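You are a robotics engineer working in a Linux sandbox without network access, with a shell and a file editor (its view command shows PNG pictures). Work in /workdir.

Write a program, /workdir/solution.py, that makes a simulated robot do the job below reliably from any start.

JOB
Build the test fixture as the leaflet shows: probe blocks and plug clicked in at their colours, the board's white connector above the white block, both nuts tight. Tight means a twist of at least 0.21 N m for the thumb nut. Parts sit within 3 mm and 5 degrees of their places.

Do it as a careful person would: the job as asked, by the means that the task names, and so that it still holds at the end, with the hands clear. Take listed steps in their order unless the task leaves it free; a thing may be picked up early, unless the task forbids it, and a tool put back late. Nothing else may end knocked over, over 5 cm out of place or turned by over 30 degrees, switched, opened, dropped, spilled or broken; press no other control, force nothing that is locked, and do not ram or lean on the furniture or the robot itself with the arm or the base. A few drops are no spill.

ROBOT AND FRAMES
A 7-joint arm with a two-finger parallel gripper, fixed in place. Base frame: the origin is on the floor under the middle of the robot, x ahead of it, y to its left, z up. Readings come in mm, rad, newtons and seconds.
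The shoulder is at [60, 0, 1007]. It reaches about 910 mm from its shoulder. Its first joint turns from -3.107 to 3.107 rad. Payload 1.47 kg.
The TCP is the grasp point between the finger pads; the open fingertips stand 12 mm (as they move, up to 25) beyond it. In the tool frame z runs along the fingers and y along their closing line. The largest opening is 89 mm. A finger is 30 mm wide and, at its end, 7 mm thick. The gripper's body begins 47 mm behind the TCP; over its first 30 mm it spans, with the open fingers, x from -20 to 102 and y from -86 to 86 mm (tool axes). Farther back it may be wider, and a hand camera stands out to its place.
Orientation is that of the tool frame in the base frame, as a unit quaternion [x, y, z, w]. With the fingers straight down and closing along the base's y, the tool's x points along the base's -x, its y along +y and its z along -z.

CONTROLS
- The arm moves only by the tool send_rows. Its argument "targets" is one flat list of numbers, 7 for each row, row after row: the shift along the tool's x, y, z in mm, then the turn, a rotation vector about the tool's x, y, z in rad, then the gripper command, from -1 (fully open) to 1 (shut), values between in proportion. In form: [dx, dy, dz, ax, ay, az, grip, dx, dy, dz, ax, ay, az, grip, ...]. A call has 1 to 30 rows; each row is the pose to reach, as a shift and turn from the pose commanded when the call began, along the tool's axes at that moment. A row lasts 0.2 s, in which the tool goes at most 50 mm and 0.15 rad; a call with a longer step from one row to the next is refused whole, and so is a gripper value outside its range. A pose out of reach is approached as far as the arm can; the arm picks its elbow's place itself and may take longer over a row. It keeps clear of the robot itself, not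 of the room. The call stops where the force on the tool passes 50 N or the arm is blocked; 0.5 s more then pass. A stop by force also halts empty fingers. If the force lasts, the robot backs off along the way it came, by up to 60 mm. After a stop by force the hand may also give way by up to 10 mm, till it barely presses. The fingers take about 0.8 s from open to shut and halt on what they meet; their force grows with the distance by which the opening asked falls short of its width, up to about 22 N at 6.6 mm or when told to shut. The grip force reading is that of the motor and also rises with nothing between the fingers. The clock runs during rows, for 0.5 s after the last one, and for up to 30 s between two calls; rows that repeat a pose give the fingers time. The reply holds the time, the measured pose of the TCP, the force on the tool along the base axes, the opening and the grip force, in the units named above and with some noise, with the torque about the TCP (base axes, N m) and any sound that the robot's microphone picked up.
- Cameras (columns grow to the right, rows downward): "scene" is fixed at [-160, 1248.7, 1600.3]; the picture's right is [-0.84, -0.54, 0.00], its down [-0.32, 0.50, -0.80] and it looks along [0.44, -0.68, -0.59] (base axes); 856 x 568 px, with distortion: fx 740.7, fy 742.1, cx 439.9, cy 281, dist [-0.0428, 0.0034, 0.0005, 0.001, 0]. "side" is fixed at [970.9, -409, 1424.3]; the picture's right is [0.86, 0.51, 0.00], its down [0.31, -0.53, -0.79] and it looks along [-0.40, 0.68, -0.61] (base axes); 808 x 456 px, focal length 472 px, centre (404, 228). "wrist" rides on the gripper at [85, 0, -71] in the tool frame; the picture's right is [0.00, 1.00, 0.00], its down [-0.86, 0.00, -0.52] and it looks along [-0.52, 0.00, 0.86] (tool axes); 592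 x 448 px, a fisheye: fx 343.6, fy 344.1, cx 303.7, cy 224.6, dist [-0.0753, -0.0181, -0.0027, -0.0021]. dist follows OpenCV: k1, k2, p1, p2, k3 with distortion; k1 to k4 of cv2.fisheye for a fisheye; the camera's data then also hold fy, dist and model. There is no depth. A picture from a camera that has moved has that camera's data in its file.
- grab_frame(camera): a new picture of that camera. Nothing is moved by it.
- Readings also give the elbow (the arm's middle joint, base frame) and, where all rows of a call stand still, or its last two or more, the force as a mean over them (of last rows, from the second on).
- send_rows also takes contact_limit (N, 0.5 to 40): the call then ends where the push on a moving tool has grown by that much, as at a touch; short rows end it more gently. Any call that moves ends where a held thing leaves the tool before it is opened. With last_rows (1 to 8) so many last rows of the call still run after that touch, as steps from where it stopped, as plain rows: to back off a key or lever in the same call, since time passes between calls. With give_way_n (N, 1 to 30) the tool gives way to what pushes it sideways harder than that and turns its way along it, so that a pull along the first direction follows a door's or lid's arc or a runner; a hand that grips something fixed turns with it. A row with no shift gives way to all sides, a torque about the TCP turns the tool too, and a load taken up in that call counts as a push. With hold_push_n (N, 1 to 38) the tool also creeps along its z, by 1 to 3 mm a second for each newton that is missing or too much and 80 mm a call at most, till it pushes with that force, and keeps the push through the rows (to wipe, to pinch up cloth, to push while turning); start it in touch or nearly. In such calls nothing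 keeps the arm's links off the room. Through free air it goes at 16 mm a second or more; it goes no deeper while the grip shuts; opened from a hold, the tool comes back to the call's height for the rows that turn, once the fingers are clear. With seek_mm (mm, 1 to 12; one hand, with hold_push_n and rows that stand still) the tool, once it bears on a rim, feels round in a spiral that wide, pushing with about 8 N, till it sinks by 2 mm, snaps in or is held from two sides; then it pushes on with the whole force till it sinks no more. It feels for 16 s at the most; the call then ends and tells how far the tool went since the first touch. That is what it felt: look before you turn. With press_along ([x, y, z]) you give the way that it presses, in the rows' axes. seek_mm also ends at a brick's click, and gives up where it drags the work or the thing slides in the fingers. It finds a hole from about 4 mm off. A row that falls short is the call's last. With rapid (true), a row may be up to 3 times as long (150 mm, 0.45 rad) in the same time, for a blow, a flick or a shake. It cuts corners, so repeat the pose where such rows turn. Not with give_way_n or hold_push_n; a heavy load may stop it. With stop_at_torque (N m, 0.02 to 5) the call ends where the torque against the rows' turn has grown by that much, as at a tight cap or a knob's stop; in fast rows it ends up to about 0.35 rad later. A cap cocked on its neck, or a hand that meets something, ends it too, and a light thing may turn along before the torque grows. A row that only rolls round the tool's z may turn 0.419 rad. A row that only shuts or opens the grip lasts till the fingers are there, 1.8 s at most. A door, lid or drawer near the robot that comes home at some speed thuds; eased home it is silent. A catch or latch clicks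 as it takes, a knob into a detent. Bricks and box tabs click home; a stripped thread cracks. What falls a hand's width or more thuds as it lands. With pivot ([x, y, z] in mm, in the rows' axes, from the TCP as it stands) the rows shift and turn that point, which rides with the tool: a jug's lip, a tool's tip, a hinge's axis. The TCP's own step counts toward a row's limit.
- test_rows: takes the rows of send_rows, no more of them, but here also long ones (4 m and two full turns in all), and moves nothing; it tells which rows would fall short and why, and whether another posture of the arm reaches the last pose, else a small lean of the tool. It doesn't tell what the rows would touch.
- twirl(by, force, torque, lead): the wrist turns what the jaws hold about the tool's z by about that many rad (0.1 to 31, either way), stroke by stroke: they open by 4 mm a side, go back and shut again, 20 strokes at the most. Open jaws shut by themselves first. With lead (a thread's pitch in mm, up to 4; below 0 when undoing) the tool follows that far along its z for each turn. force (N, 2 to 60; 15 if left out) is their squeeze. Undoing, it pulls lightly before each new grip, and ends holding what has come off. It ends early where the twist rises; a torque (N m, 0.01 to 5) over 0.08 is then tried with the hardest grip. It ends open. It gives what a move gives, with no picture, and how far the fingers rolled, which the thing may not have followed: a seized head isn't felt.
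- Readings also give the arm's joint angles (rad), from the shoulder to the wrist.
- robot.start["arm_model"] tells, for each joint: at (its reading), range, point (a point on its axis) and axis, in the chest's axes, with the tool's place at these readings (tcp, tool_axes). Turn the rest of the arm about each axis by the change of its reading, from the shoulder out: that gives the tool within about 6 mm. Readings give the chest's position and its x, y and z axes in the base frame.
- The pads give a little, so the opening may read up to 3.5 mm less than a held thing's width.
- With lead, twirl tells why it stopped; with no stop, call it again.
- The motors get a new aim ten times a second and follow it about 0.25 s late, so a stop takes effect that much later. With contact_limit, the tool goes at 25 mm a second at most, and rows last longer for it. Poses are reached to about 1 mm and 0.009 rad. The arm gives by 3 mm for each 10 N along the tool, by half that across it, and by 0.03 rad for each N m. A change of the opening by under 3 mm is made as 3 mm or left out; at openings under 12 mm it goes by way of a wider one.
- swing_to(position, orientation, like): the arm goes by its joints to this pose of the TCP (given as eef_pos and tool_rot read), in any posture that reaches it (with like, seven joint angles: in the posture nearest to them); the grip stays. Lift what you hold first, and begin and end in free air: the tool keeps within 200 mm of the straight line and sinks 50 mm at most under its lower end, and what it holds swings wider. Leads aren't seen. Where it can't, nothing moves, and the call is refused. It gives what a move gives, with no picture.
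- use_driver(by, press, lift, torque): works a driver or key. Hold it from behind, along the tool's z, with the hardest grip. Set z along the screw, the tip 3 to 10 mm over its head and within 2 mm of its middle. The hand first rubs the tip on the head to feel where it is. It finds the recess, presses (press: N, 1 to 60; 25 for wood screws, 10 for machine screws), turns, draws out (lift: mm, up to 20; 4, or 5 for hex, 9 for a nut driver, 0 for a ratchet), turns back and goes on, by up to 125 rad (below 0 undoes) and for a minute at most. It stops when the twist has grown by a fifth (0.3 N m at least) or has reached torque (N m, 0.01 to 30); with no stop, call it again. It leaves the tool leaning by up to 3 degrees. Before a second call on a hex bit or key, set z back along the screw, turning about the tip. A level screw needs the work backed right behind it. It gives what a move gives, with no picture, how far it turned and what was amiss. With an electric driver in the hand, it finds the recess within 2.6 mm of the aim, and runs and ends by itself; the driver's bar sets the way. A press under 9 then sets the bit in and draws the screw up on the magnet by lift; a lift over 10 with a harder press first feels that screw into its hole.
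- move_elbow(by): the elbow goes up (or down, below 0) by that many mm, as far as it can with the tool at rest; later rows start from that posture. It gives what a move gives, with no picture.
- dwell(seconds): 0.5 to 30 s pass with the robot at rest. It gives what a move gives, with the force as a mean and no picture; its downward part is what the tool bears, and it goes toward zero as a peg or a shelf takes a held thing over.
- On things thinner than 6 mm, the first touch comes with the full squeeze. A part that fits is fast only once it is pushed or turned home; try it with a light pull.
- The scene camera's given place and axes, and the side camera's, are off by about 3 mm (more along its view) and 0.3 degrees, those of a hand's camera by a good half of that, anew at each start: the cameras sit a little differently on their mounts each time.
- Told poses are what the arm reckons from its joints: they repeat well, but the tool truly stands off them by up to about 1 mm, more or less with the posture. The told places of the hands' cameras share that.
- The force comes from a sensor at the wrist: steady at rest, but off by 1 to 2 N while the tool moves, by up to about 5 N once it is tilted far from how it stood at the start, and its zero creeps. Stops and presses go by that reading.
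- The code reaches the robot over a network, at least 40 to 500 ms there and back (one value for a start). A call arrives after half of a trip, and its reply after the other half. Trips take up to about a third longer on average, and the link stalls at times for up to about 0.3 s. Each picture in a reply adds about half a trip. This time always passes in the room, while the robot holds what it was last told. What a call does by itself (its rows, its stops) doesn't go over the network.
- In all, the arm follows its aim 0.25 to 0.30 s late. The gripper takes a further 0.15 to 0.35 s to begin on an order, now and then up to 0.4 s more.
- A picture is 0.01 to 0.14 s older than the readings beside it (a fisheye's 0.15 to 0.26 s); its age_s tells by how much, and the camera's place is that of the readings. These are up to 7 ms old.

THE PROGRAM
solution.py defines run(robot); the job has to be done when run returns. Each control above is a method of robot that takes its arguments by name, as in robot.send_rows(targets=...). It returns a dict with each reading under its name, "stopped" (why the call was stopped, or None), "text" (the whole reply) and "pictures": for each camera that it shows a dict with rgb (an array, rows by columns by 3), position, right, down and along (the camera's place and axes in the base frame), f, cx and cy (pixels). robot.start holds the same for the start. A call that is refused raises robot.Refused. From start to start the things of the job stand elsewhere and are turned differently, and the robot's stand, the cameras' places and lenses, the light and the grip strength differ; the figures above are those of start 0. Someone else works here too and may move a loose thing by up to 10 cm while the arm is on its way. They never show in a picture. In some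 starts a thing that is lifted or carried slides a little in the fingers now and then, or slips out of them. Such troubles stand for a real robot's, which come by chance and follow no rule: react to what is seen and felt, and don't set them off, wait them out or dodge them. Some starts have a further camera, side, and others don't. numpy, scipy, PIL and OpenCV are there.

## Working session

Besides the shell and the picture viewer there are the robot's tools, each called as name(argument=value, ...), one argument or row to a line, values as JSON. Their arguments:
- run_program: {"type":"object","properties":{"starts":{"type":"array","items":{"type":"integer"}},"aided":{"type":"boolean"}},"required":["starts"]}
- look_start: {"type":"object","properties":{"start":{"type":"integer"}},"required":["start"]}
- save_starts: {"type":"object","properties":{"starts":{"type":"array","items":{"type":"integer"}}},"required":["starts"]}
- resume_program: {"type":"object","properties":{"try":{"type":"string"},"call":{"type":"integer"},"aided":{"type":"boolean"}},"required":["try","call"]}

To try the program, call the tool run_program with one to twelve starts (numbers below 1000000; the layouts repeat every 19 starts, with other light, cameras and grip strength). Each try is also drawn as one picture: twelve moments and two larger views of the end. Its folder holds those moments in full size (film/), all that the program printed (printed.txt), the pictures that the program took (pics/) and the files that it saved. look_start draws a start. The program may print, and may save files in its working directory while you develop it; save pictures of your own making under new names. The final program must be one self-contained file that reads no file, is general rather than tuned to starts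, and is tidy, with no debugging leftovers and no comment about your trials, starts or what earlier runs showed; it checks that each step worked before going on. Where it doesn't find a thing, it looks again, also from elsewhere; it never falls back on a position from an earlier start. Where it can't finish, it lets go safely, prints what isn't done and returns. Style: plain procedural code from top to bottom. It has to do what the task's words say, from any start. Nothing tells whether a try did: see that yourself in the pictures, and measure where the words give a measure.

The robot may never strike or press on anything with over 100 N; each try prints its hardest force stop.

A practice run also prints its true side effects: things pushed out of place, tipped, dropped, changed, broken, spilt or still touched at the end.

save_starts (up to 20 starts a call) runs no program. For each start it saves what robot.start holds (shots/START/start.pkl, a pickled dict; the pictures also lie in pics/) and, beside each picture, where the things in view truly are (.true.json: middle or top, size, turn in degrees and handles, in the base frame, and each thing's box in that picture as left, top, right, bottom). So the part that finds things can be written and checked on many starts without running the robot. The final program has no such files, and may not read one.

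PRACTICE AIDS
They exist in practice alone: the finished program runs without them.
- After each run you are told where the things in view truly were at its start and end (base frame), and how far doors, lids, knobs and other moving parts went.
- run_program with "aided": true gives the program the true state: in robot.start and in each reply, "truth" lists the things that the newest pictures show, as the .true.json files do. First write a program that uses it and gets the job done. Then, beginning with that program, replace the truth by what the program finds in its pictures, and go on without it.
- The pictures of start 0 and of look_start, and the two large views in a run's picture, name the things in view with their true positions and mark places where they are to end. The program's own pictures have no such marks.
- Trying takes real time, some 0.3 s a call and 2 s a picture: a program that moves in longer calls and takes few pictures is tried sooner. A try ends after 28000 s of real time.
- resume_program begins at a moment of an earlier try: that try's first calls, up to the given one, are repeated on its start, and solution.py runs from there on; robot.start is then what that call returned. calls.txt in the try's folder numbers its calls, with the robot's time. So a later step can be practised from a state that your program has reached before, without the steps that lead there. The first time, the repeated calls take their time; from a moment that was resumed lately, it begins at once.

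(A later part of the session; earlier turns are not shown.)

```bash
cd /workdir; cat src/c_arm.py src/d_see.py
```

```text
# ---------------------------------------------------------------- the arm

def chain(joints):
    """The tool's pose and the Jacobian (shifts in units of 300 mm) at these joint angles."""
    arm = S.arm
    moved = np.eye(4)
    points, axes = [], []
    for point, axis, angle in zip(arm.points, arm.axes, joints - arm.at):
        points.append(carry(moved, point))
        axes.append(moved[:3, :3] @ axis)
        link = pose(turn=axis * angle)
        link[:3, 3] = point - link[:3, :3] @ point
        moved = moved @ link
    tool = moved @ arm.tool
    return tool, np.vstack([np.cross(axes, tool[:3, 3] - points).T / 300, np.transpose(axes)])


def bearing(place):
    return np.arctan2(place[1] - S.shoulder[1], place[0] - S.shoulder[0])


def distance_out(place):
    return norm(place[:2] - S.shoulder[:2])


def around(angle, out, height):
    return np.r_[S.shoulder[:2] + out * np.array([np.cos(angle), np.sin(angle)]), height]


def polar(tool):
    """A tool pose as bearing, distance out, height, tilt (two values) and spin."""
    heading = bearing(tool[:3, 3])
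    local = pose(turn=-heading * UP) @ tool
    tilt = np.cross(-UP, local[:3, 2])
    tilt *= np.arccos(np.clip(-local[2, 2], -1, 1)) / max(norm(tilt), 1e-9)
    return np.r_[heading, distance_out(tool[:3, 3]), tool[2, 3], tilt[:2], yaw_of(pose(turn=-tilt) @ local)]


def from_polar(heading, out, height, tilt_x, tilt_y, spin):
    return pose(around(heading, out, height), heading * UP) @ pose(turn=(tilt_x, tilt_y, 0)) @ hand_down(0, spin)


def posture(goal):
    """Joint angles with the elbow up that reach goal well within their ranges, or None."""
    low, high = S.arm.range[:, 0] + JOINT_MARGIN, S.arm.range[:, 1] - JOINT_MARGIN
    low[3] = ELBOW_STRAIGHT
    heading, *_, spin = polar(goal)
    joints = np.clip([heading, 0.5, 0, 1.6, 0, 1.0, -spin], low, high)
    free = np.array([1, 1, 0, 1, 1, 1, 1.0])
    for _ in range(25):
        tool, jacobian = chain(joints)
        shift, turn = gap(tool, goal)
        error = np.r_[shift / 300, turn]
        if norm(error) < 2e-3:
            return joints if abs(joints[6]) <= high[6] + 0.01 else None
        jacobian = jacobian * free
        step = jacobian.T @ np.linalg.solve(jacobian @ jacobian.T + 1e-4 * np.eye(6), error)
        joints = joints + step * min(1, 0.5 / np.abs(step).max())
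        if norm(error) < 0.2 and abs(joints[6]) > high[6]:
            free[2], free[6] = 1, 0  # the last joint is at its end: swing the elbow instead
        joints = np.where([1] * 6 + [1 - free[6]], np.clip(joints, low, high), joints)
    return None


def note(reply):
    """Keeps a reply's readings. Returns why the call stopped, or None."""
    S.tool = pose(reply["eef_pos"], Rotation.from_quat(reply["tool_rot"]).as_rotvec())
    S.width = reply["width"]
    S.joints = np.array(reply["joint angles"], float)
    S.heard += str(reply.get("heard", ""))
    return reply.get("stopped")


def send(aims, **options):
    """Runs one row for each pose. Returns why the call stopped, or None."""
    back = inverse(S.aim)
    targets = [float(v) for aim in aims for v in (*(back @ aim)[:3, 3], *turn_of(back @ aim), S.grip)]
    stopped = note(S.robot.send_rows(targets=targets, **options))
    begin, way = S.aim, aims[-1][:3, 3] - S.aim[:3, 3]
    S.aim = aims[-1]
    if stopped and "row's line" in stopped and norm(way) > 0.1:
        share = way @ (S.tool[:3, 3] - begin[:3, 3]) / (way @ way)
        S.aim = nudged(begin, share * way, share * gap(begin, S.aim)[1])
    elif stopped or "hold_push_n" in options:
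        S.aim = S.tool
    shift, turn = gap(S.aim, S.tool)
    if norm(shift) > 10 or norm(turn) > 0.05:
        S.aim = S.tool
        stopped = stopped or "fell short"
    if S.held and ("left the tool" in (stopped or "") or S.width < S.held.width - 4):
        name, S.held = S.held.name, None
        S.leads[name].insert(0, np.r_[S.tool[:2, 3], TABLE])
        raise Trouble(f"the {name} slipped out of the fingers")
    return stopped


def follow(aims, **options):
    for first in range(0, len(aims), 30):
        stopped = send(aims[first:first + 30], **options)
        if stopped:
            return stopped
    return None


def line_to(goal, step):
    shift, turn = gap(S.aim, goal)
    count = int(max(1, np.ceil(norm(shift) / step), np.ceil(norm(turn) / 0.13)))
    return [nudged(S.aim, shift * k / count, turn * k / count) for k in range(1, count + 1)]


def move(goal, step=35.0):
    """Goes straight to goal through free air."""
    stopped = follow(line_to(goal, step))
    if stopped == "fell short":
        stopped = follow(line_to(goal, step))
    if stopped:
        raise Trouble(f"the arm stopped: {stopped}")


def feel(goal, limit, step=2.5):
    """Goes slowly toward goal till it touches with that force. Returns the height still to go."""
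    follow(line_to(goal, step), contact_limit=limit)
    return S.tool[2, 3] - goal[2, 3]


def press(force, rows=5, **options):
    """Pushes straight down with that force."""
    down = [float(v) for v in -UP @ S.aim[:3, :3]]
    return send([S.aim] * rows, hold_push_n=force, press_along=down, **options)


def settle(goal, within=0.4):
    """Brings the measured pose close to goal, in free air."""
    for _ in range(4):
        shift, turn = gap(S.tool, goal)
        if norm(shift) < within and norm(turn) < 0.012 * within:
            break
        follow(line_to(nudged(S.aim, 0.8 * shift, 0.6 * turn), 20))
    S.aim = goal if norm(gap(S.tool, goal)[0]) < 3 else S.tool


def set_opening(width, wait=True):
    S.grip = float(np.clip(1 - 2 * width / FULL_OPENING, -1, 1))
    if wait:
        send([S.aim])


def raise_elbow():
    """Brings the elbow back up, where the arm reaches farthest."""
    if abs(S.joints[2]) > 0.35 and abs(S.joints[6]) < 2.7:
        try:
            note(S.robot.move_elbow(by=250))
        except S.robot.Refused:
            pass


def wake(robot):
    start, model = robot.start, robot.start["arm_model"]
    chest = np.array(start["chest position"], float)
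    tool = pose(chest + model["tcp"], Rotation.from_matrix(np.transpose(model["tool_axes"])).as_rotvec())
    axes = np.array(model["axis"], float)
    S.arm = SimpleNamespace(at=np.array(model["at"]), range=np.array(model["range"]), tool=tool,
                            points=chest + model["point"], axes=axes / norm(axes)[:, None])
    S.robot, S.shoulder, S.heard, S.held = robot, S.arm.points[0], "", None
    note(start)
    S.aim, S.grip = S.tool, -1.0


# ---------------------------------------------------------------- pictures

def tints(image):
    """Brightness, redness and blueness, as logarithms."""
    red, green, blue = np.moveaxis(np.log(image + 6.0), -1, 0)
    return np.stack([(red + green + blue) / 3, red - green, blue - green], -1)


def teal(tint):
    return (tint[..., 0] > 3.5) & (tint[..., 1] < -0.3) & (tint[..., 2] > -0.2) & (tint[..., 2] < 0.08)


def view_of(picture):
    """A picture with its camera's data. Colours are taken relative to the mat's."""
    told = np.eye(4)
    axes = np.transpose([picture["right"], picture["down"], picture["along"]])
    told[:3, :3], told[:3, 3] = Rotation.from_matrix(axes).as_matrix(), picture["position"]
    image = cv2.GaussianBlur(picture["rgb"].astype(np.float32), (0, 0), 0.6)
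    tint = tints(image)
    if teal(tint).mean() > 0.03:
        S.mat_tint = np.median(tint[teal(tint)], axis=0)
    bright, red, blue = np.moveaxis(tint - np.float32(S.mat_tint + [0, MAT_REDNESS, 0]), -1, 0)
    view = SimpleNamespace(image=image, told=told, on_hand=picture.get("model") == "fisheye",
                           focal=np.array([picture["f"], picture.get("fy", picture["f"])]),
                           centre=np.array([picture["cx"], picture["cy"]]),
                           dist=np.array(picture.get("dist", np.zeros(5)), float),
                           colour=(np.degrees(np.arctan2(blue, red)), np.hypot(blue, red), bright),
                           paints={}, frame=np.zeros(image.shape[:2], np.float32))
    view.frame[3:-3, 3:-3] = 1
    view.open = view.frame
    if view.on_hand:
        told[:3, 3] += S.tool[:3, 3] - tool_of(view)[:3, 3]
        rows, columns = np.indices(view.frame.shape)
        view.frame *= np.hypot(columns - view.centre[0], rows - view.centre[1]) < IMAGE_CIRCLE
        view.hand = fingers(S.width) + PALM
        view.open = view.frame * (1 - covered(view, view.hand, tool_of(view), 4))
    return view


def eye(view):
    return view.told @ S.mount_error if view.on_hand else view.told


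def tool_of(view):
    """Where the tool stood, as the wrist camera's data have it."""
    return view.told @ inverse(MOUNT)


def project(view, points):
    x, y, z = np.moveaxis(carry(inverse(eye(view)), points), -1, 0)
    k = view.dist
    if view.on_hand:
        r = np.hypot(x, y) + 1e-9
        t = np.arctan2(r, z)
        t2 = np.minimum(t * t, 1.5)
        scale = t * (1 + t2 * (k[0] + t2 * (k[1] + t2 * (k[2] + t2 * k[3])))) / r
    else:
        z = np.maximum(z, 1.0)
        r2 = np.minimum((x * x + y * y) / (z * z), 1.5)
        scale = (1 + r2 * (k[0] + r2 * k[1])) / z
    return np.stack([x * scale, y * scale], -1) * view.focal + view.centre


def sample(image, pixels):
    """The image's values at an array of pixels, 0 outside it."""
    at = np.asarray(pixels, np.float32)
    flat = at.reshape(-1, at.shape[-2], 2)
    return cv2.remap(image, flat, None, cv2.INTER_LINEAR).reshape(at.shape[:-1] + image.shape[2:])


def covered(view, solids, at, margin):
    """The pixels that these solids take up."""
    mask = np.zeros(view.frame.shape, np.uint8)
    for solid in solids:
        pixels = project(view, carry(at, solid.points))
        cv2.fillConvexPoly(mask, cv2.convexHull(np.int32(np.round(pixels))), 1)
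    return cv2.dilate(mask, np.ones((2 * margin + 1, 2 * margin + 1), np.uint8))


def paint_of(view, name):
    """How well each pixel matches the paint of this name, from 0 to 1."""
    if name not in view.paints:
        hue, depth, bright = view.colour
        match = np.zeros_like(hue)
        for (middle, spread), depths, brights in PAINTS[name]:
            inside = np.minimum.reduce([
                (spread - np.abs((hue - middle + 180) % 360 - 180)) / 10,
                (depth - depths[0]) / 0.08, (depths[1] - depth) / 0.08,
                (bright - brights[0]) / 0.2, (brights[1] - bright) / 0.2])
            match = np.maximum(match, np.clip(inside + 0.5, 0, 1))
        view.paints[name] = match
    return view.paints[name]
```

```bash
cd /workdir; cat src/e_fit.py
```

```text
# ---------------------------------------------------------------- fitting shapes to pictures

def hidden(points, eye_place, solid):
    """Which points the solid hides from an eye; all in the solid's frame."""
    depth = solid.offsets - 0.2 - points @ solid.normals.T
    rate = (eye_place - points) @ solid.normals.T + 1e-9
    enters = np.where(rate < 0, depth / rate, 0).max(1)
    leaves = np.where(rate > 0, depth / rate, 1).min(1)
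    return np.maximum(enters, 0) < leaves


def edges_in(view, shape, at, reach, others):
    """Looks for the shape's visible edges within reach pixels of where the pose puts them.

    Gives the edge points, the pixels by which a shift of each moves its edge outward, the
    pixels by which the picture's edge lies farther out, a weight and whether the paint agrees."""
    eye_place = eye(view)[:3, 3]
    local_eye = carry(inverse(at), eye_place)
    facing = [((local_eye - shape.points) * face).sum(1) > 0 for face in shape.faces]
    painted = np.array([bool(solid.paints) for solid in shape.solids])[shape.owner]
    rim = (facing[0] != facing[1]) & painted
    keep = rim | (reach < 3.5) & (facing[0] | facing[1]) & (shape.sharp | (facing[0] != facing[1]))
    places = carry(at, shape.points)
    keep &= sample(view.frame, project(view, places)[None])[0] > 0.9
    blockers = [(solid, at, k) for k, solid in enumerate(shape.solids)]
    blockers += [(solid, where, -1) for other, where in others for solid in other.solids]
    blockers += [(solid, tool_of(view), -1) for solid in view.hand] if view.on_hand else []
    for solid, where, k in blockers:
        through = k == 0 and np.array([other.hole for other in shape.solids])[shape.owner]
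        test = np.flatnonzero(keep & (shape.owner != k) & ~np.asarray(through))
        if not solid.hole and solid.paints != ["clear"] and solid.high - solid.low > 0.5:
            back = inverse(where)
            keep[test] = ~hidden(carry(back, places[test]), carry(back, eye_place), solid)
    places, rim, owner = places[keep], rim[keep], shape.owner[keep]
    if not len(places):
        return places, places, *np.zeros((3, 0))

    pixels = project(view, places)
    slopes = (project(view, places[:, None] + 0.1 * np.eye(3)) - pixels[:, None]) / 0.1
    along = np.einsum("nk,nkp->np", shape.ways[keep] @ at[:3, :3].T, slopes)
    out = np.einsum("nk,nkp->np", sum(shape.faces)[keep] @ at[:3, :3].T, slopes)
    stretch = norm(along) / norm(slopes[:, :, 0])
    along /= norm(along)[:, None] + 1e-9
    across = along[:, ::-1] * [1, -1]
    across *= np.where((across * out).sum(1) < 0, -1, 1)[:, None]
    steps = np.arange(-reach - 2.5, reach + 2.6, 0.5)
    lines = pixels[:, None] + steps[:, None] * across[:, None]
    colour = sum(sample(view.image, lines + side * along[:, None]) for side in (-1, 0, 1)) / 3
    contrast = norm(colour[:, 6:-4] - colour[:, 4:-6])
    change = np.zeros_like(contrast)
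    for k, solid in enumerate(shape.solids):
        own = rim & (owner == k)
        for name in solid.paints if own.any() else ():
            paint = sample(paint_of(view, name), lines[own])
            inside = np.maximum(paint[:, :-10], paint[:, 2:-8])
            change[own] = np.maximum(change[own], inside - np.minimum(paint[:, 8:-2], paint[:, 10:]))
    steps = steps[5:-5]
    peak = (contrast[:, 1:-1] >= contrast[:, :-2]) & (contrast[:, 1:-1] > contrast[:, 2:])
    merit = np.sqrt(contrast) * (0.1 + change) * np.exp(-0.5 * (steps / reach) ** 2)
    best = (merit[:, 1:-1] * peak).argmax(1) + 1
    before, top, after = (contrast[np.arange(len(best)), best + k] for k in (-1, 0, 1))
    offset = steps[best] + 0.25 * np.clip((before - after) / (before - 2 * top + after - 1e-6), -1, 1)
    change = change[np.arange(len(best)), best] * peak.any(1)
    weight = np.clip(top / 6 - 0.4, 0, 1) * peak.any(1) * np.minimum(stretch, 1)
    weight *= np.maximum(change, 0.4 if reach < 3.5 else 0.05)
    agrees = np.where(rim, np.clip(2 * change, 0, 1) * np.exp(-0.5 * (offset / 1.1) ** 2), np.nan)
    return places, np.einsum("np,nkp->nk", across, slopes), offset, weight, agrees


def fit(shape, start, views, spread, reaches=(12, 8, 5, 3, 2, 2), others=(), axes=np.eye(4), mount=False):
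    """Moves a shape from start onto its edges in the views. Gives the pose and a score from 0 to 1.

    spread is how far it is expected to shift along and turn about the axes. With mount, the
    wrist camera's seat on the hand is fitted too."""
    at, turned = start, axes[:3, :3]
    spread = np.r_[spread, MOUNT_SPREAD if mount else np.full(6, 1e-9)]
    for reach in reaches:
        rows, agrees = [], []
        for view in views:
            places, slopes, offset, weight, agree = edges_in(view, shape, at, reach, others)
            lens = eye(view)
            rows.append(np.c_[slopes @ turned, np.cross(places - at[:3, 3], slopes) @ turned,
                              -slopes @ lens[:3, :3], -np.cross(places - lens[:3, 3], slopes) @ lens[:3, :3],
                              offset, weight])
            agrees += list(agree[~np.isnan(agree)])
        rows = np.vstack(rows)
        jacobian, offset, weight = rows[:, :12] * spread, rows[:, 12], rows[:, 13]
        shift, turn = gap(start, at)
        moved = np.r_[shift @ turned, turn @ turned, S.mount_error[:3, 3], turn_of(S.mount_error)] / spread
        moved[6:] *= mount
        step, tolerance = np.zeros(12), 0.25 * reach
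        for _ in range(4):
            trust = weight / (1 + ((offset - jacobian @ step) / tolerance) ** 2) / (2 * tolerance) ** 2
            step = np.linalg.solve(jacobian.T * trust @ jacobian + np.eye(12), jacobian.T @ (trust * offset) - moved)
        step *= spread
        at = nudged(at, turned @ step[:3], turned @ step[3:6])
        if mount:
            S.mount_error = S.mount_error @ pose(step[6:9], step[9:])
    return at, np.sum(agrees) / max(len(agrees), 20)


def flat_grid(middle, half, step):
    ticks = np.arange(-half, half + step / 2, step)
    return np.stack(np.meshgrid(middle[0] + ticks, middle[1] + ticks), -1)


def from_above(views, paint, grid, height):
    """A map of where the paint shows at this height, mostly from the steepest views."""
    total, weights = np.zeros((2, *grid.shape[:2]), np.float32)
    for view in views:
        near = np.abs(grid - eye(view)[:2, 3]) < 1.1 * (eye(view)[2, 3] - height)
        window = np.ix_(near[:, 0, 1], near[0, :, 0])
        if grid[window].size:
            places = np.dstack([grid[window], np.full(grid[window].shape[:2], height)])
            pixels = project(view, places)
            steep = (eye(view)[2, 3] - height) / norm(places - eye(view)[:3, 3])
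            weight = sample(view.open, pixels) * steep ** 12
            total[window] += weight * sample(paint_of(view, paint), pixels)
            weights[window] += weight
    return total / (weights + 1e-3)


def stencil(outline, step):
    """A filter that answers to paint inside an outline and none just outside."""
    size = int(np.abs(outline).max() / step) + 6
    inside = np.zeros((2 * size + 1, 2 * size + 1), np.uint8)
    cv2.fillConvexPoly(inside, cv2.convexHull(np.int32(16 * (outline / step + size))), 1, shift=4)
    border = (cv2.distanceTransform(1 - inside, cv2.DIST_L2, 3) < 5) - inside
    return np.float32(inside / inside.sum() - border / border.sum())


def looks(name, at):
    """The shape that a part shows at this pose."""
    return LYING_PIN if name == "pin" and abs(at[2, 2]) < 0.7 else SHAPES[name]


def guesses(name, views, middle, half, floor, rests):
    """Poses on a floor at which a part's paint shows in about its outline, each with a merit."""
    step = 4.0 if name in PLATES or name == "base" else 2.0
    grid, found = flat_grid(middle, half, step), []
    for rest in rests:
        lying = pose(turn=rest)
        shape = looks(name, lying)
        lying[2, 3] = floor - carry(lying, shape.points)[:, 2].min()
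        outline = carry(lying, (shape.solids[0] if abs(lying[2, 2]) > 0.5 else shape).points)
        count = 1 if name in ROUND and rest == STANDING else 12 if np.ptp(outline[:, 0]) < 100 else 30
        yaws = np.arange(count) * np.pi / count
        for paint in shape.solids[0].paints:
            plan = from_above(views, paint, grid, np.percentile(outline[:, 2], 70))
            answers = np.array([cv2.filter2D(plan, -1, stencil(carry(pose(turn=yaw * UP), outline)[:, :2], step))
                                for yaw in yaws])
            answer = answers.max(0)
            peaks = np.argwhere((answer > 0.2) & (answer == cv2.dilate(answer, np.ones((11, 11)))))
            for row, column in peaks:
                place = pose((*grid[row, column], 0), yaws[answers[:, row, column].argmax()] * UP)
                found.append((answer[row, column], place @ lying))
    return found


def best_views(views, place, count):
    """The views that show a place from nearest."""
    showing = [view for view in views if sample(view.open, project(view, [[place]]))[0, 0] > 0.5]
    return sorted(showing, key=lambda view: norm(eye(view)[:3, 3] - place))[:count]


def find(name, views, guessed, loose=False, others=()):
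    """Where a part may be, as (pose, score), the likeliest first. A loose one need not lie level."""
    found = []
    spread, reaches = (20, 20, 4, 0.004, 0.004, 0.3), (8, 5, 3, 2, 2)
    if loose or name in PLATES:
        spread = (20, 20, 12, 0.15, 0.15, 0.3)
    if loose or name in PLATES or name == "base":
        reaches = (20, 14, 10, 6, 4, 3, 2, 2)
    for _, guess in sorted(guessed, key=lambda guess: -guess[0])[:24 if loose else 10]:
        showing = best_views(views, guess[:3, 3], 3)
        for half_turn in (0, np.pi) if name in ("base", "board") else (0,):
            if showing:
                start = guess @ pose(turn=half_turn * UP)
                found.append(fit(looks(name, start), start, showing, spread, reaches, others))
    found.sort(key=lambda hit: -hit[1])
    return [hit for k, hit in enumerate(found)
            if all(norm(gap(hit[0], other[0])[0][:2]) > 16 for other in found[:k])]


def right_way_up(name, part, views):
    """Of a part's pose and the one with its body turned over, the one that suits the views and the room."""
    if name not in TELLTALES:
        return part @ pose(turn=(np.pi, 0, 0)) if part[2, 2] < 0 else part
    *ranges, paint = TELLTALES[name]
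    body, points = SHAPES[name].solids[0], np.array(list(product(*ranges)), float)

    def merit(at):
        shown = [sample(paint_of(view, paint) * (1 - covered(view, [body], at, 1)),
                        project(view, carry(at, points))[None]).mean() for view in views]
        return np.mean(shown) - np.mean(heights_over(S.solid, carry(at, points)) < -3) + 0.05 * at[2, 2]
    return max(part, part @ pose((0, 0, body.low + body.high), (np.pi, 0, 0)), key=merit)


def refit(name, part, views):
    """A loose part's pose, fitted to more views. One that about rests on the table is put right on it."""
    nearest_up = part[:3, np.abs(part[2, :3]).argmax()]
    tilt = np.cross(nearest_up * np.sign(nearest_up[2]), UP)
    level = nudged(part, turn=tilt) if norm(tilt) < 0.12 and name not in PLATES else part
    foot = carry(level, SHAPES[name].points)[:, 2].min() - TABLE
    start, play = (raised(level, -foot), 0.2) if foot < 4 else (part, 2)
    upright = name not in PLATES and np.abs(start[2, :3]).max() > 0.9999
    turn = 0.002 if upright else 0.02
    return fit(looks(name, start), start, views, (3, 3, play, turn, turn, 0.05), (4, 3, 2, 2), fixture())[0]
```

```bash
cd /workdir; cat src/f_room.py src/g_grasp.py
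```

```text
# ---------------------------------------------------------------- obstacles, as maps of heights

def flat_map(height):
    return np.full((2 * MAP_CELLS + 1, 2 * MAP_CELLS + 1), height, np.float32)


def cells_of(points):
    return (points[..., :2] - S.shoulder[:2]) / CELL + MAP_CELLS


def stamp(heights, solids, at):
    """Raises the map to the tops of these solids."""
    for solid in solids:
        if not solid.hole:
            points = carry(at, solid.points)
            mask = np.zeros(heights.shape, np.uint8)
            cv2.fillConvexPoly(mask, cv2.convexHull(np.int32(16 * cells_of(points))), 1, shift=4)
            inside = cv2.dilate(mask, np.ones((3, 3), np.uint8)) > 0
            heights[inside] = np.maximum(heights[inside], points[:, 2].max())


def heights_over(heights, points):
    """By how much each point is over what the map holds."""
    column, row = np.clip(np.round(cells_of(points)).astype(int), 0, 2 * MAP_CELLS).T
    return points[:, 2] - heights[row, column]


def clearance(heights, points):
    return heights_over(heights, points).min()


@lru_cache(None)
def hand_points(inner, outer):
    """Points all over the gripper, with its fingers at both of two openings, in the tool's frame."""
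    points = []
    for solid in fingers(inner) + fingers(outer) + PALM + HAND_BODY:
        low, high = solid.points.min(0), solid.points.max(0)
        spacing = 4 if high[2] > -20 else 8 if high[2] > -60 else 14
        grid = np.stack(np.meshgrid(*[np.linspace(a, b, int((b - a) / spacing) + 2) for a, b in zip(low, high)]), -1)
        points.append(grid[((grid == low) | (grid == high)).any(-1)])
    return np.vstack(points)


def find_leaflet(views):
    """The pose of the middle of the leaflet's lower edge, or None."""
    grid = flat_grid(S.shoulder, MAP_CELLS * CELL, CELL)
    white, mat = (from_above(views, paint, grid, TABLE) for paint in ("white", "mat"))
    spots = np.array([around(angle, out, TABLE) for angle in np.arange(-2, 2, 0.012) for out in range(400, 950, 6)])
    along = np.linspace(-200, 200, 11)
    probes = ((white, along + 7j), (white, along + 40j), (mat, along - 7j),
              (mat, np.array([-220 + 5j, 220 + 5j])), (white, np.array([-202 + 8j, 202 + 8j])))
    best, found = 3.2, None
    for turn in np.arange(-0.7, 0.7, 0.025):
        yaws = bearing(spots.T) + turn - np.pi / 2
        answer = 0
        for plan, offsets in probes:
            shifts = np.exp(1j * yaws)[:, None] * offsets
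            answer = answer + sample(plan, cells_of(spots[:, None, :2] + np.dstack([shifts.real, shifts.imag]))).mean(1)
        if answer.max() > best:
            best, found = answer.max(), pose(spots[answer.argmax()], yaws[answer.argmax()] * UP)
    return found


def map_room():
    """S.solid holds what is known to stand on the bench, S.wide what travel has to pass over."""
    S.solid, S.wide = flat_map(TABLE), flat_map(TABLE + CLUTTER)
    if S.leaflet is not None:
        slabs = [box((450, 215 - 15 * k), 0, 26 * (k + 1), at=(0, 100 + 7.5 * k)) for k in range(10)]
        for heights in (S.solid, S.wide):
            stamp(heights, slabs, S.leaflet)
    stamp(S.solid, [rod(190, 0, 400)], pose((*S.shoulder[:2], TABLE)))
    if S.base is not None:
        stamp(S.wide, [box((280, 100), 0, POST_TOP + 3), box((290, 164), 0, 45)], S.base)
        stamp(S.solid, [*SHAPES["base"].solids, box((130, 39), 0, 11), box((43, 19), 0, 11, at=PLUG_AT)], S.base)
        for name, place in S.placed:
            stamp(S.solid, SHAPES[name].solids + EXTRAS.get(name, ()), S.base @ place)


def map_clutter(views, name, part):
    """How high things may stand round a part: as high as no view shows the mat behind them."""
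    middle = np.round(cells_of(part[:3, 3])).astype(int).clip(100, 2 * MAP_CELLS - 100)
    grid = flat_grid(S.shoulder[:2] + (middle - MAP_CELLS) * CELL, 100 * CELL, CELL)
    levels = np.arange(3, CLUTTER, 6.0)
    free = np.zeros((len(levels), *grid.shape[:2]), bool)
    for view in views:
        own = covered(view, SHAPES[name].solids + EXTRAS.get(name, ()), part, 3)
        empty = np.maximum(cv2.blur(paint_of(view, "mat"), (3, 3)), own)
        _, labels, sizes, _ = cv2.connectedComponentsWithStats(np.uint8(paint_of(view, "white") > 0.5))
        long = np.hypot(sizes[:, 2], sizes[:, 3]) > 100
        holder = cv2.dilate(np.float32(long[labels] & (labels > 0)), np.ones((5, 5)))
        for k, level in enumerate(levels):
            pixels = project(view, np.dstack([grid, np.full(grid.shape[:2], TABLE + level)]))
            free[k] |= sample(np.maximum(empty, holder * (level > HOLDER_HEIGHT)) * view.open, pixels) > 0.4
    heights = flat_map(TABLE + CLUTTER)
    if S.base is not None:
        heights[on_base(flat_grid(S.shoulder, MAP_CELLS * CELL, CELL))] = TABLE
    window = heights[middle[1] - 100:middle[1] + 101, middle[0] - 100:middle[0] + 101]
    window[:] = np.minimum(window, TABLE + np.where(free, 0, levels[:, None, None] + 3).max(0))
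    return heights


def on_base(places, margin=0):
    local = (places[..., :2] - S.base[:2, 3]) @ S.base[:2, :2]
    return (np.abs(local) < np.array([125, 62]) + margin).all(-1)


# ---------------------------------------------------------------- travel

def arc(begin, end):
    """Poses in polar form from begin to end, a row apart."""
    change = np.abs(end - begin)
    far = np.hypot(change[0] * max(begin[1], end[1]), change[1])
    turned = abs(end[0] - begin[0] + end[5] - begin[5]) + norm(change[3:5])
    turned += change[0] * max(norm(begin[3:5]), norm(end[3:5]))
    count = int(max(1, np.ceil(far / 42), np.ceil(turned / 0.135)))
    return [begin + (end - begin) * k / count for k in range(1, count + 1)]


def way_to(goal):
    """Poses that lead round the robot and over all obstacles to a place straight above goal."""
    begin, end = polar(S.aim), polar(goal)
    if abs(begin[5]) > 2.4 and begin[5] * S.joints[6] > 0:
        begin[5] -= 2 * np.pi * np.sign(begin[5])
    body = hand_points(int(S.width), int(max(S.width, FULL_OPENING * (1 - S.grip) / 2)))
    if S.held:
        body = np.vstack([body, carry(S.held.pose, SHAPES[S.held.name].points)])
    for inner in (np.inf, 560, 440):
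        corners = [begin, *[np.r_[p[0], min(p[1], inner), p[2:]] for p in (begin, end) if p[1] > inner], end]
        path = np.array([begin] + [p for a, b in zip(corners, corners[1:]) for p in arc(a, b)])
        path[1:-1, 2] = min(begin[2], end[2])
        need = path[:, 2] + [max(0, HEADROOM - clearance(S.wide, carry(from_polar(*p), body))) for p in path]
        apart = np.abs(np.subtract.outer(*[np.arange(len(path))] * 2))
        path[:, 2] = (need - 24 * np.maximum(apart - 1, 0)).max(1)
        aims = [from_polar(*p) for p in path]
        if all(posture(aim) is not None for aim in aims[::-4]):
            return aims
    raise Trouble("no free way was found")


def travel(goal):
    """Goes to a pose in free air and comes to rest there."""
    raise_elbow()
    for _ in range(3):
        aims = way_to(goal)
        if aims[0][2, 3] > S.aim[2, 3] + 1:
            move(aims[0])
        stopped = follow(aims[1:] + aims[-1:])
        if not stopped:
            if aims[-1][2, 3] > goal[2, 3] + 0.1:
                move(goal)
            return
        if "force" in stopped:
            break
        raise_elbow()
    raise Trouble(f"the arm stopped on its way: {stopped}")


def in_reach(goal):
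    """Whether the open hand can be at goal, clear of everything."""
    return clearance(S.wide, carry(goal, hand_points(89, 89))) > 10 and posture(goal) is not None


# ---------------------------------------------------------------- looking

def snap():
    """A picture of the wrist camera, once the arm is at rest."""
    send([S.aim] * 2)
    return view_of(S.robot.grab_frame(camera="wrist")["pictures"]["wrist"])


def camera_over(place, yaw, lean):
    """The tool pose that puts the camera at place."""
    tool = hand_down(0, yaw, lean)
    return nudged(tool, place - carry(tool, MOUNT[:3, 3]))


def views_from(poses, count):
    """Pictures from the first count of these poses that can be reached."""
    views = []
    set_opening(FULL_OPENING, wait=False)
    for goal in poses:
        if len(views) < count and in_reach(goal):
            try:
                travel(goal)
                views.append(snap())
            except Trouble:
                pass
    return views


def look_at(place):
    """Two close views of a place, from different sides."""
    poses, heading, out = [], bearing(place), distance_out(place)
    for side, back in ((55, 0), (-55, 0), (110, 30), (-110, 30), (0, 90), (110, 120), (-110, 120), (0, 180)):
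        stand = np.clip(out, 375, 770) - back
        lens = around(heading + side / stand, stand, TABLE + LOOK_HEIGHT)
        lean = np.clip(-0.35 - np.arctan2(out - stand, LOOK_HEIGHT), -0.7, 0)
        poses.append(camera_over(lens, heading, lean))
    return views_from(poses, 2)


def survey(shift):
    """Looks down on all of the mat that is within reach. shift (rad) moves the viewpoints."""
    scene = view_of(S.robot.grab_frame(camera="scene")["pictures"]["scene"])
    mat = np.float32(teal(tints(scene.image)))
    spread = np.array([[x, y, 0] for x in range(-90, 91, 30) for y in range(-90, 91, 30)])
    poses = []
    for out, lean, angles in ((420, -0.45, range(-105, 106, 30)), (650, -0.55, range(100, -101, -20))):
        for angle in np.radians(angles) + shift:
            if sample(mat, project(scene, around(angle, out - 30, TABLE) + spread)[None]).mean() > 0.1:
                poses.append(camera_over(around(angle, out, TABLE + SURVEY_HEIGHT), angle, lean))
    S.survey = views_from(poses, len(poses))


def measure_base():
    """Finds the base, and fits its pose together with the wrist camera's seat to views all round."""
    for shift in (0, 0.17, -0.08):
        survey(shift)
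        if S.leaflet is None:
            S.leaflet = find_leaflet(S.survey)
        found = find("base", S.survey, guesses("base", S.survey, S.shoulder, 950, TABLE, [STANDING]))
        if not found or found[0][1] < 0.4:
            continue
        S.base = pose((*found[0][0][:2, 3], TABLE + BASE_HEIGHT), yaw_of(found[0][0]) * UP)
        map_room()
        middle = S.base[:3, 3]
        poses = [hand_down(middle + height * UP, bearing(middle) + spin, lean) for spin, lean, height in
                 ((-2.4, -0.1, 160), (-1.2, -0.3, 190), (0, -0.5, 170), (1.2, 0, 155), (2.4, -0.2, 190),
                  (1.8, 0, 230), (0.6, 0, 230), (-0.6, 0, 230), (-1.8, 0, 230))]
        views = views_from(poses, 5) + best_views(S.survey, middle, 3)
        S.base, score = fit(SHAPES["base"], S.base, views, (10, 10, 0.03, 2e-4, 2e-4, 0.1),
                            (12, 8, 5, 3, 3, 2, 2, 2), others=fixture()[1:], mount=True)
        if score > 0.55 and len(views) > 4:
            return map_room()
    raise Stuck("the fixture's base was not found")


def fixture():
    """The base and the parts built in so far, each as a shape and its pose."""
    return [(SHAPES[name], S.base @ place) for name, place in [("base", np.eye(4)), *S.placed]]


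def apart(name, at):
    """Whether a part at this pose would be something else than what is known to be there."""
    twins = [S.base @ place for other, place in S.placed if other == name]
    return (np.percentile(heights_over(S.solid, carry(at, SHAPES[name].points)), 75) > 3
            and all(norm(gap(at, twin)[0]) > 15 for twin in twins))


def loose_parts(name, views, middle, half, fallen, aslant=False):
    """Parts of this name round middle, with scores.

    Fallen ones may lie on any side. Those aslant may lean on something or lie on the fixture."""
    rests = [STANDING, *(TUMBLES if aslant or fallen and name not in PLATES else LIES).get(name, ())]
    guessed = [(merit, at) for merit, at in guesses(name, views, middle, half, TABLE, rests) if not on_base(at[:3, 3])]
    for floor in TABLE + np.arange(15, 140, 20) if aslant and on_base(middle, half) else ():
        for merit, at in guesses(name, views, middle, half, floor, rests):
            borne = name in PLATES or abs(clearance(S.solid, carry(at, SHAPES[name].points))) < 20
            if borne and on_base(at[:3, 3], 20):
                guessed.append((merit, at))
    return [(at, score) for at, score in find(name, views, guessed, aslant, fixture() if aslant else ())
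            if apart(name, at)]


def look_for(name, lead, fallen, doubt):
    """Looks closely at a place where a part may be. Gives its pose and the views, or None."""
    for _ in range(2):
        views, aside = look_at(lead), []
        if len(views) < 2:
            break
        found = loose_parts(name, views, lead, 190, fallen)
        if fallen:
            found += [(at, score - 0.06) for at, score in loose_parts(name, views, lead, 190, True, True)]
        for at, score in sorted(found, key=lambda hit: -hit[1]):
            sure = (0.5 if looks(name, at) is LYING_PIN else SURE.get(name, 0.6)) - doubt
            if norm((at[:3, 3] - lead)[:2]) > 45:
                aside += [at[:3, 3]] if score > min(sure, 0.5) else []
            elif score > sure:
                return refit(name, right_way_up(name, at, views) if fallen else at, views), views
        if not aside:
            break
        lead = aside[0]
    return None


def locate(name, fallen):
    """The pose of a loose part of this name, and the close views that show it."""
    for shift, doubt in ((None, 0), (0.17, 0.06), (-0.08, 0.12)):
        if shift is not None:
            survey(shift)
            fallen = True
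        if shift is not None or name not in S.leads:
            found = loose_parts(name, S.survey, S.shoulder, 950, False)[:4]
            if fallen:
                found += [(S.base, 0.5), *loose_parts(name, S.survey, S.shoulder, 950, True)[:3]]
            found.sort(key=lambda hit: -hit[1])
            S.leads[name] = [at[:3, 3] for k, (at, score) in enumerate(found) if score > 0.45
                             and all(norm(gap(at, other)[0]) > 20 for other, _ in found[:k])]
        while S.leads[name]:
            found = look_for(name, S.leads[name].pop(0), fallen, doubt)
            if found:
                return found
    raise Stuck(f"no {name} was found")


def free_spot():
    """The place of the mat, within easy reach, that has most room round it."""
    survey(0)
    grid = flat_grid(S.shoulder, MAP_CELLS * CELL, CELL)
    bare = (from_above(S.survey, "mat", grid, TABLE) > 0.4) & (S.wide <= TABLE + CLUTTER)
    room = cv2.distanceTransform(cv2.medianBlur(np.uint8(bare), 3), cv2.DIST_L2, 5) * CELL
    merit = np.minimum(room, 170) - np.maximum(np.abs(norm(grid - S.shoulder[:2]) - 560) - 60, 0)
    return np.r_[grid[np.unravel_index(merit.argmax(), merit.shape)], TABLE]


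def base_has_moved(view):
    """Whether a picture shows the base at another place than where it was measured."""
    others = fixture()[1:] + [(SHAPES[S.held.name], S.tool @ S.held.pose)]
    _, unmoved = fit(SHAPES["base"], S.base, [view], (0.5, 0.5, 0.03, 2e-4, 2e-4, 0.003), (3, 2), others)
    if unmoved > 0.6:
        return False
    found = find("base", [view], guesses("base", [view], S.base[:3, 3], 150, TABLE, [STANDING]))
    return any(score > max(unmoved + 0.2, 0.45) and norm(gap(at, S.base)[0][:2]) > 4 for at, score in found)

# ---------------------------------------------------------------- choosing a grasp

@lru_cache(None)
def grasps_of(name):
    """Ways to hold a part, the firmest first: a cost, the tool's pose in the part's frame, the width."""
    grasps = []
    for turn, width, half, low, high, extra in GRIPS[name]:
        face = np.stack(np.meshgrid(np.linspace(-half, half, int(half) + 1), [0],
                                    np.linspace(low, high, int(high - low) + 2)), -1).reshape(-1, 3)
        offsets = np.arange(-90, 91, 10) if half > 50 else np.arange(-12, 13, 4)
        for lean, offset, depth in product(np.arange(-12, 5) * np.pi / 24, offsets, np.arange(high - 20, high + 6, 1.5)):
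            tool = hand_down((offset, 0, depth), 0, lean) @ pose((0, 0, -fingertip(width)))
            on_pad = carry(inverse(tool), face)
            inside = np.minimum(15 - np.abs(on_pad[:, 0]), fingertip(width) - on_pad[:, 2])
            touch = (inside > 0.5) & (on_pad[:, 2] > fingertip(width) - 22)
            on_board = name == "board" and half < 50 and depth - 15 * abs(np.sin(lean)) < low - 2
            if touch.any() and inside[touch].max() > 2.5 and not on_board:
                span = norm(np.ptp(face[touch], axis=0))
                cost = (extra + 2 * abs(lean) + 12 / inside[touch].max() + 6 / (span + 1)
                        + abs(on_pad[touch, 0].mean()) / 10 + (face[touch, 0].mean() / (span + 5)) ** 2
                        + abs(offset) / 60 + abs(depth - high + 12) / 40)
                grasps.append((cost, pose(turn=turn * UP) @ tool, width))
    return sorted(grasps, key=lambda grasp: grasp[0])


def turns_about(name):
    """The turns about its own axis that leave a part as it is."""
    count = 24 if name in ROUND else 1 if name == "board" else 2
    return [pose(turn=2 * np.pi * k / count * UP) for k in range(count)]


def arm_cost(tool, rise):
    """How awkward it is for the arm to be at this pose and to rise from it."""
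    joints = posture(tool)
    if joints is None or posture(raised(tool, rise)) is None:
        return np.inf
    return 0.05 * abs(joints[6]) + 0.5 * (abs(joints[6]) > 2.75) + 0.5 * abs(joints[2])


def cheapest(options, rise):
    """Of (cost, tool pose, opening), the one that costs least with the arm's trouble added."""
    best = (np.inf, None, None)
    bounds = [cost + 0.05 * abs(polar(tool)[5]) for cost, tool, _ in options]
    for k in np.argsort(bounds)[:8]:
        cost, tool, opening = options[k]
        if bounds[k] < best[0]:
            best = min(best, (cost + arm_cost(tool, rise), tool, opening), key=lambda option: option[0])
    return best


def possible(tool):
    return tool[2, 2] < -0.3 and distance_out(carry(tool, (0, 0, -WRIST_BACK))) < WRIST_REACH


def ways_to_take(name, part, grasp, width, clutter, avoid):
    """The tool poses that have this grasp on a part, each with a cost and an opening."""
    either_end = name not in TELLTALES and name not in PLATES and abs(part[2, 2]) < 0.5
    ends = [part, part @ pose(turn=(np.pi, 0, 0))] if either_end else [part]
    ways = []
    for tool in filter(possible, [end @ turn @ grasp for end in ends for turn in turns_about(name)]):
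        cost = 2 * (1 + tool[2, 2]) + 2 * any(norm(gap(tool, other)[1]) < 0.4 for other in avoid)
        for spare, extra in ((16, 0), (8, 0.4)):
            points = carry(tool, hand_points(width, width + spare))
            if clearance(S.solid, points) > 0.9:
                snag = max(0, 0.5 - clearance(clutter, points))
                ways.append((cost + extra + min(snag, 1) + snag / 4, tool, width + spare))
                if not snag:
                    break
    return ways


def ways_to_set(goals, grasp, width, heights):
    """The tool poses that hold a part at one of the goals with this grasp and have room to let go."""
    return [(0, tool, width + RELEASE) for tool in filter(possible, [goal @ grasp for goal in goals])
            if clearance(heights, carry(tool, hand_points(width, width + RELEASE))) > 1.2]


def choose_grasp(name, part, clutter, goals, heights, avoid):
    """How to take a part from among clutter and set it down at one of the goals among heights, or None.

    Grasps near the tool poses in avoid have failed and are kept for last."""
    best, plan = 14, None
    for cost, grasp, width in grasps_of(name):
        if cost > best:
            break
        sets = ways_to_set(goals, grasp, width, heights)
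        takes = ways_to_take(name, part, grasp, width, clutter, avoid) if sets else []
        takes = [way for way in takes if cost + way[0] < best]
        take_cost, take, opening = cheapest(takes, 70)
        set_cost, tool, _ = cheapest(sets, 125) if cost + take_cost < best else (np.inf, None, None)
        if cost + take_cost + set_cost < best:
            best = cost + take_cost + set_cost
            plan = SimpleNamespace(take=take, opening=opening, width=width, held=inverse(grasp),
                                   goal=tool @ inverse(grasp), cost=best)
    return plan
```

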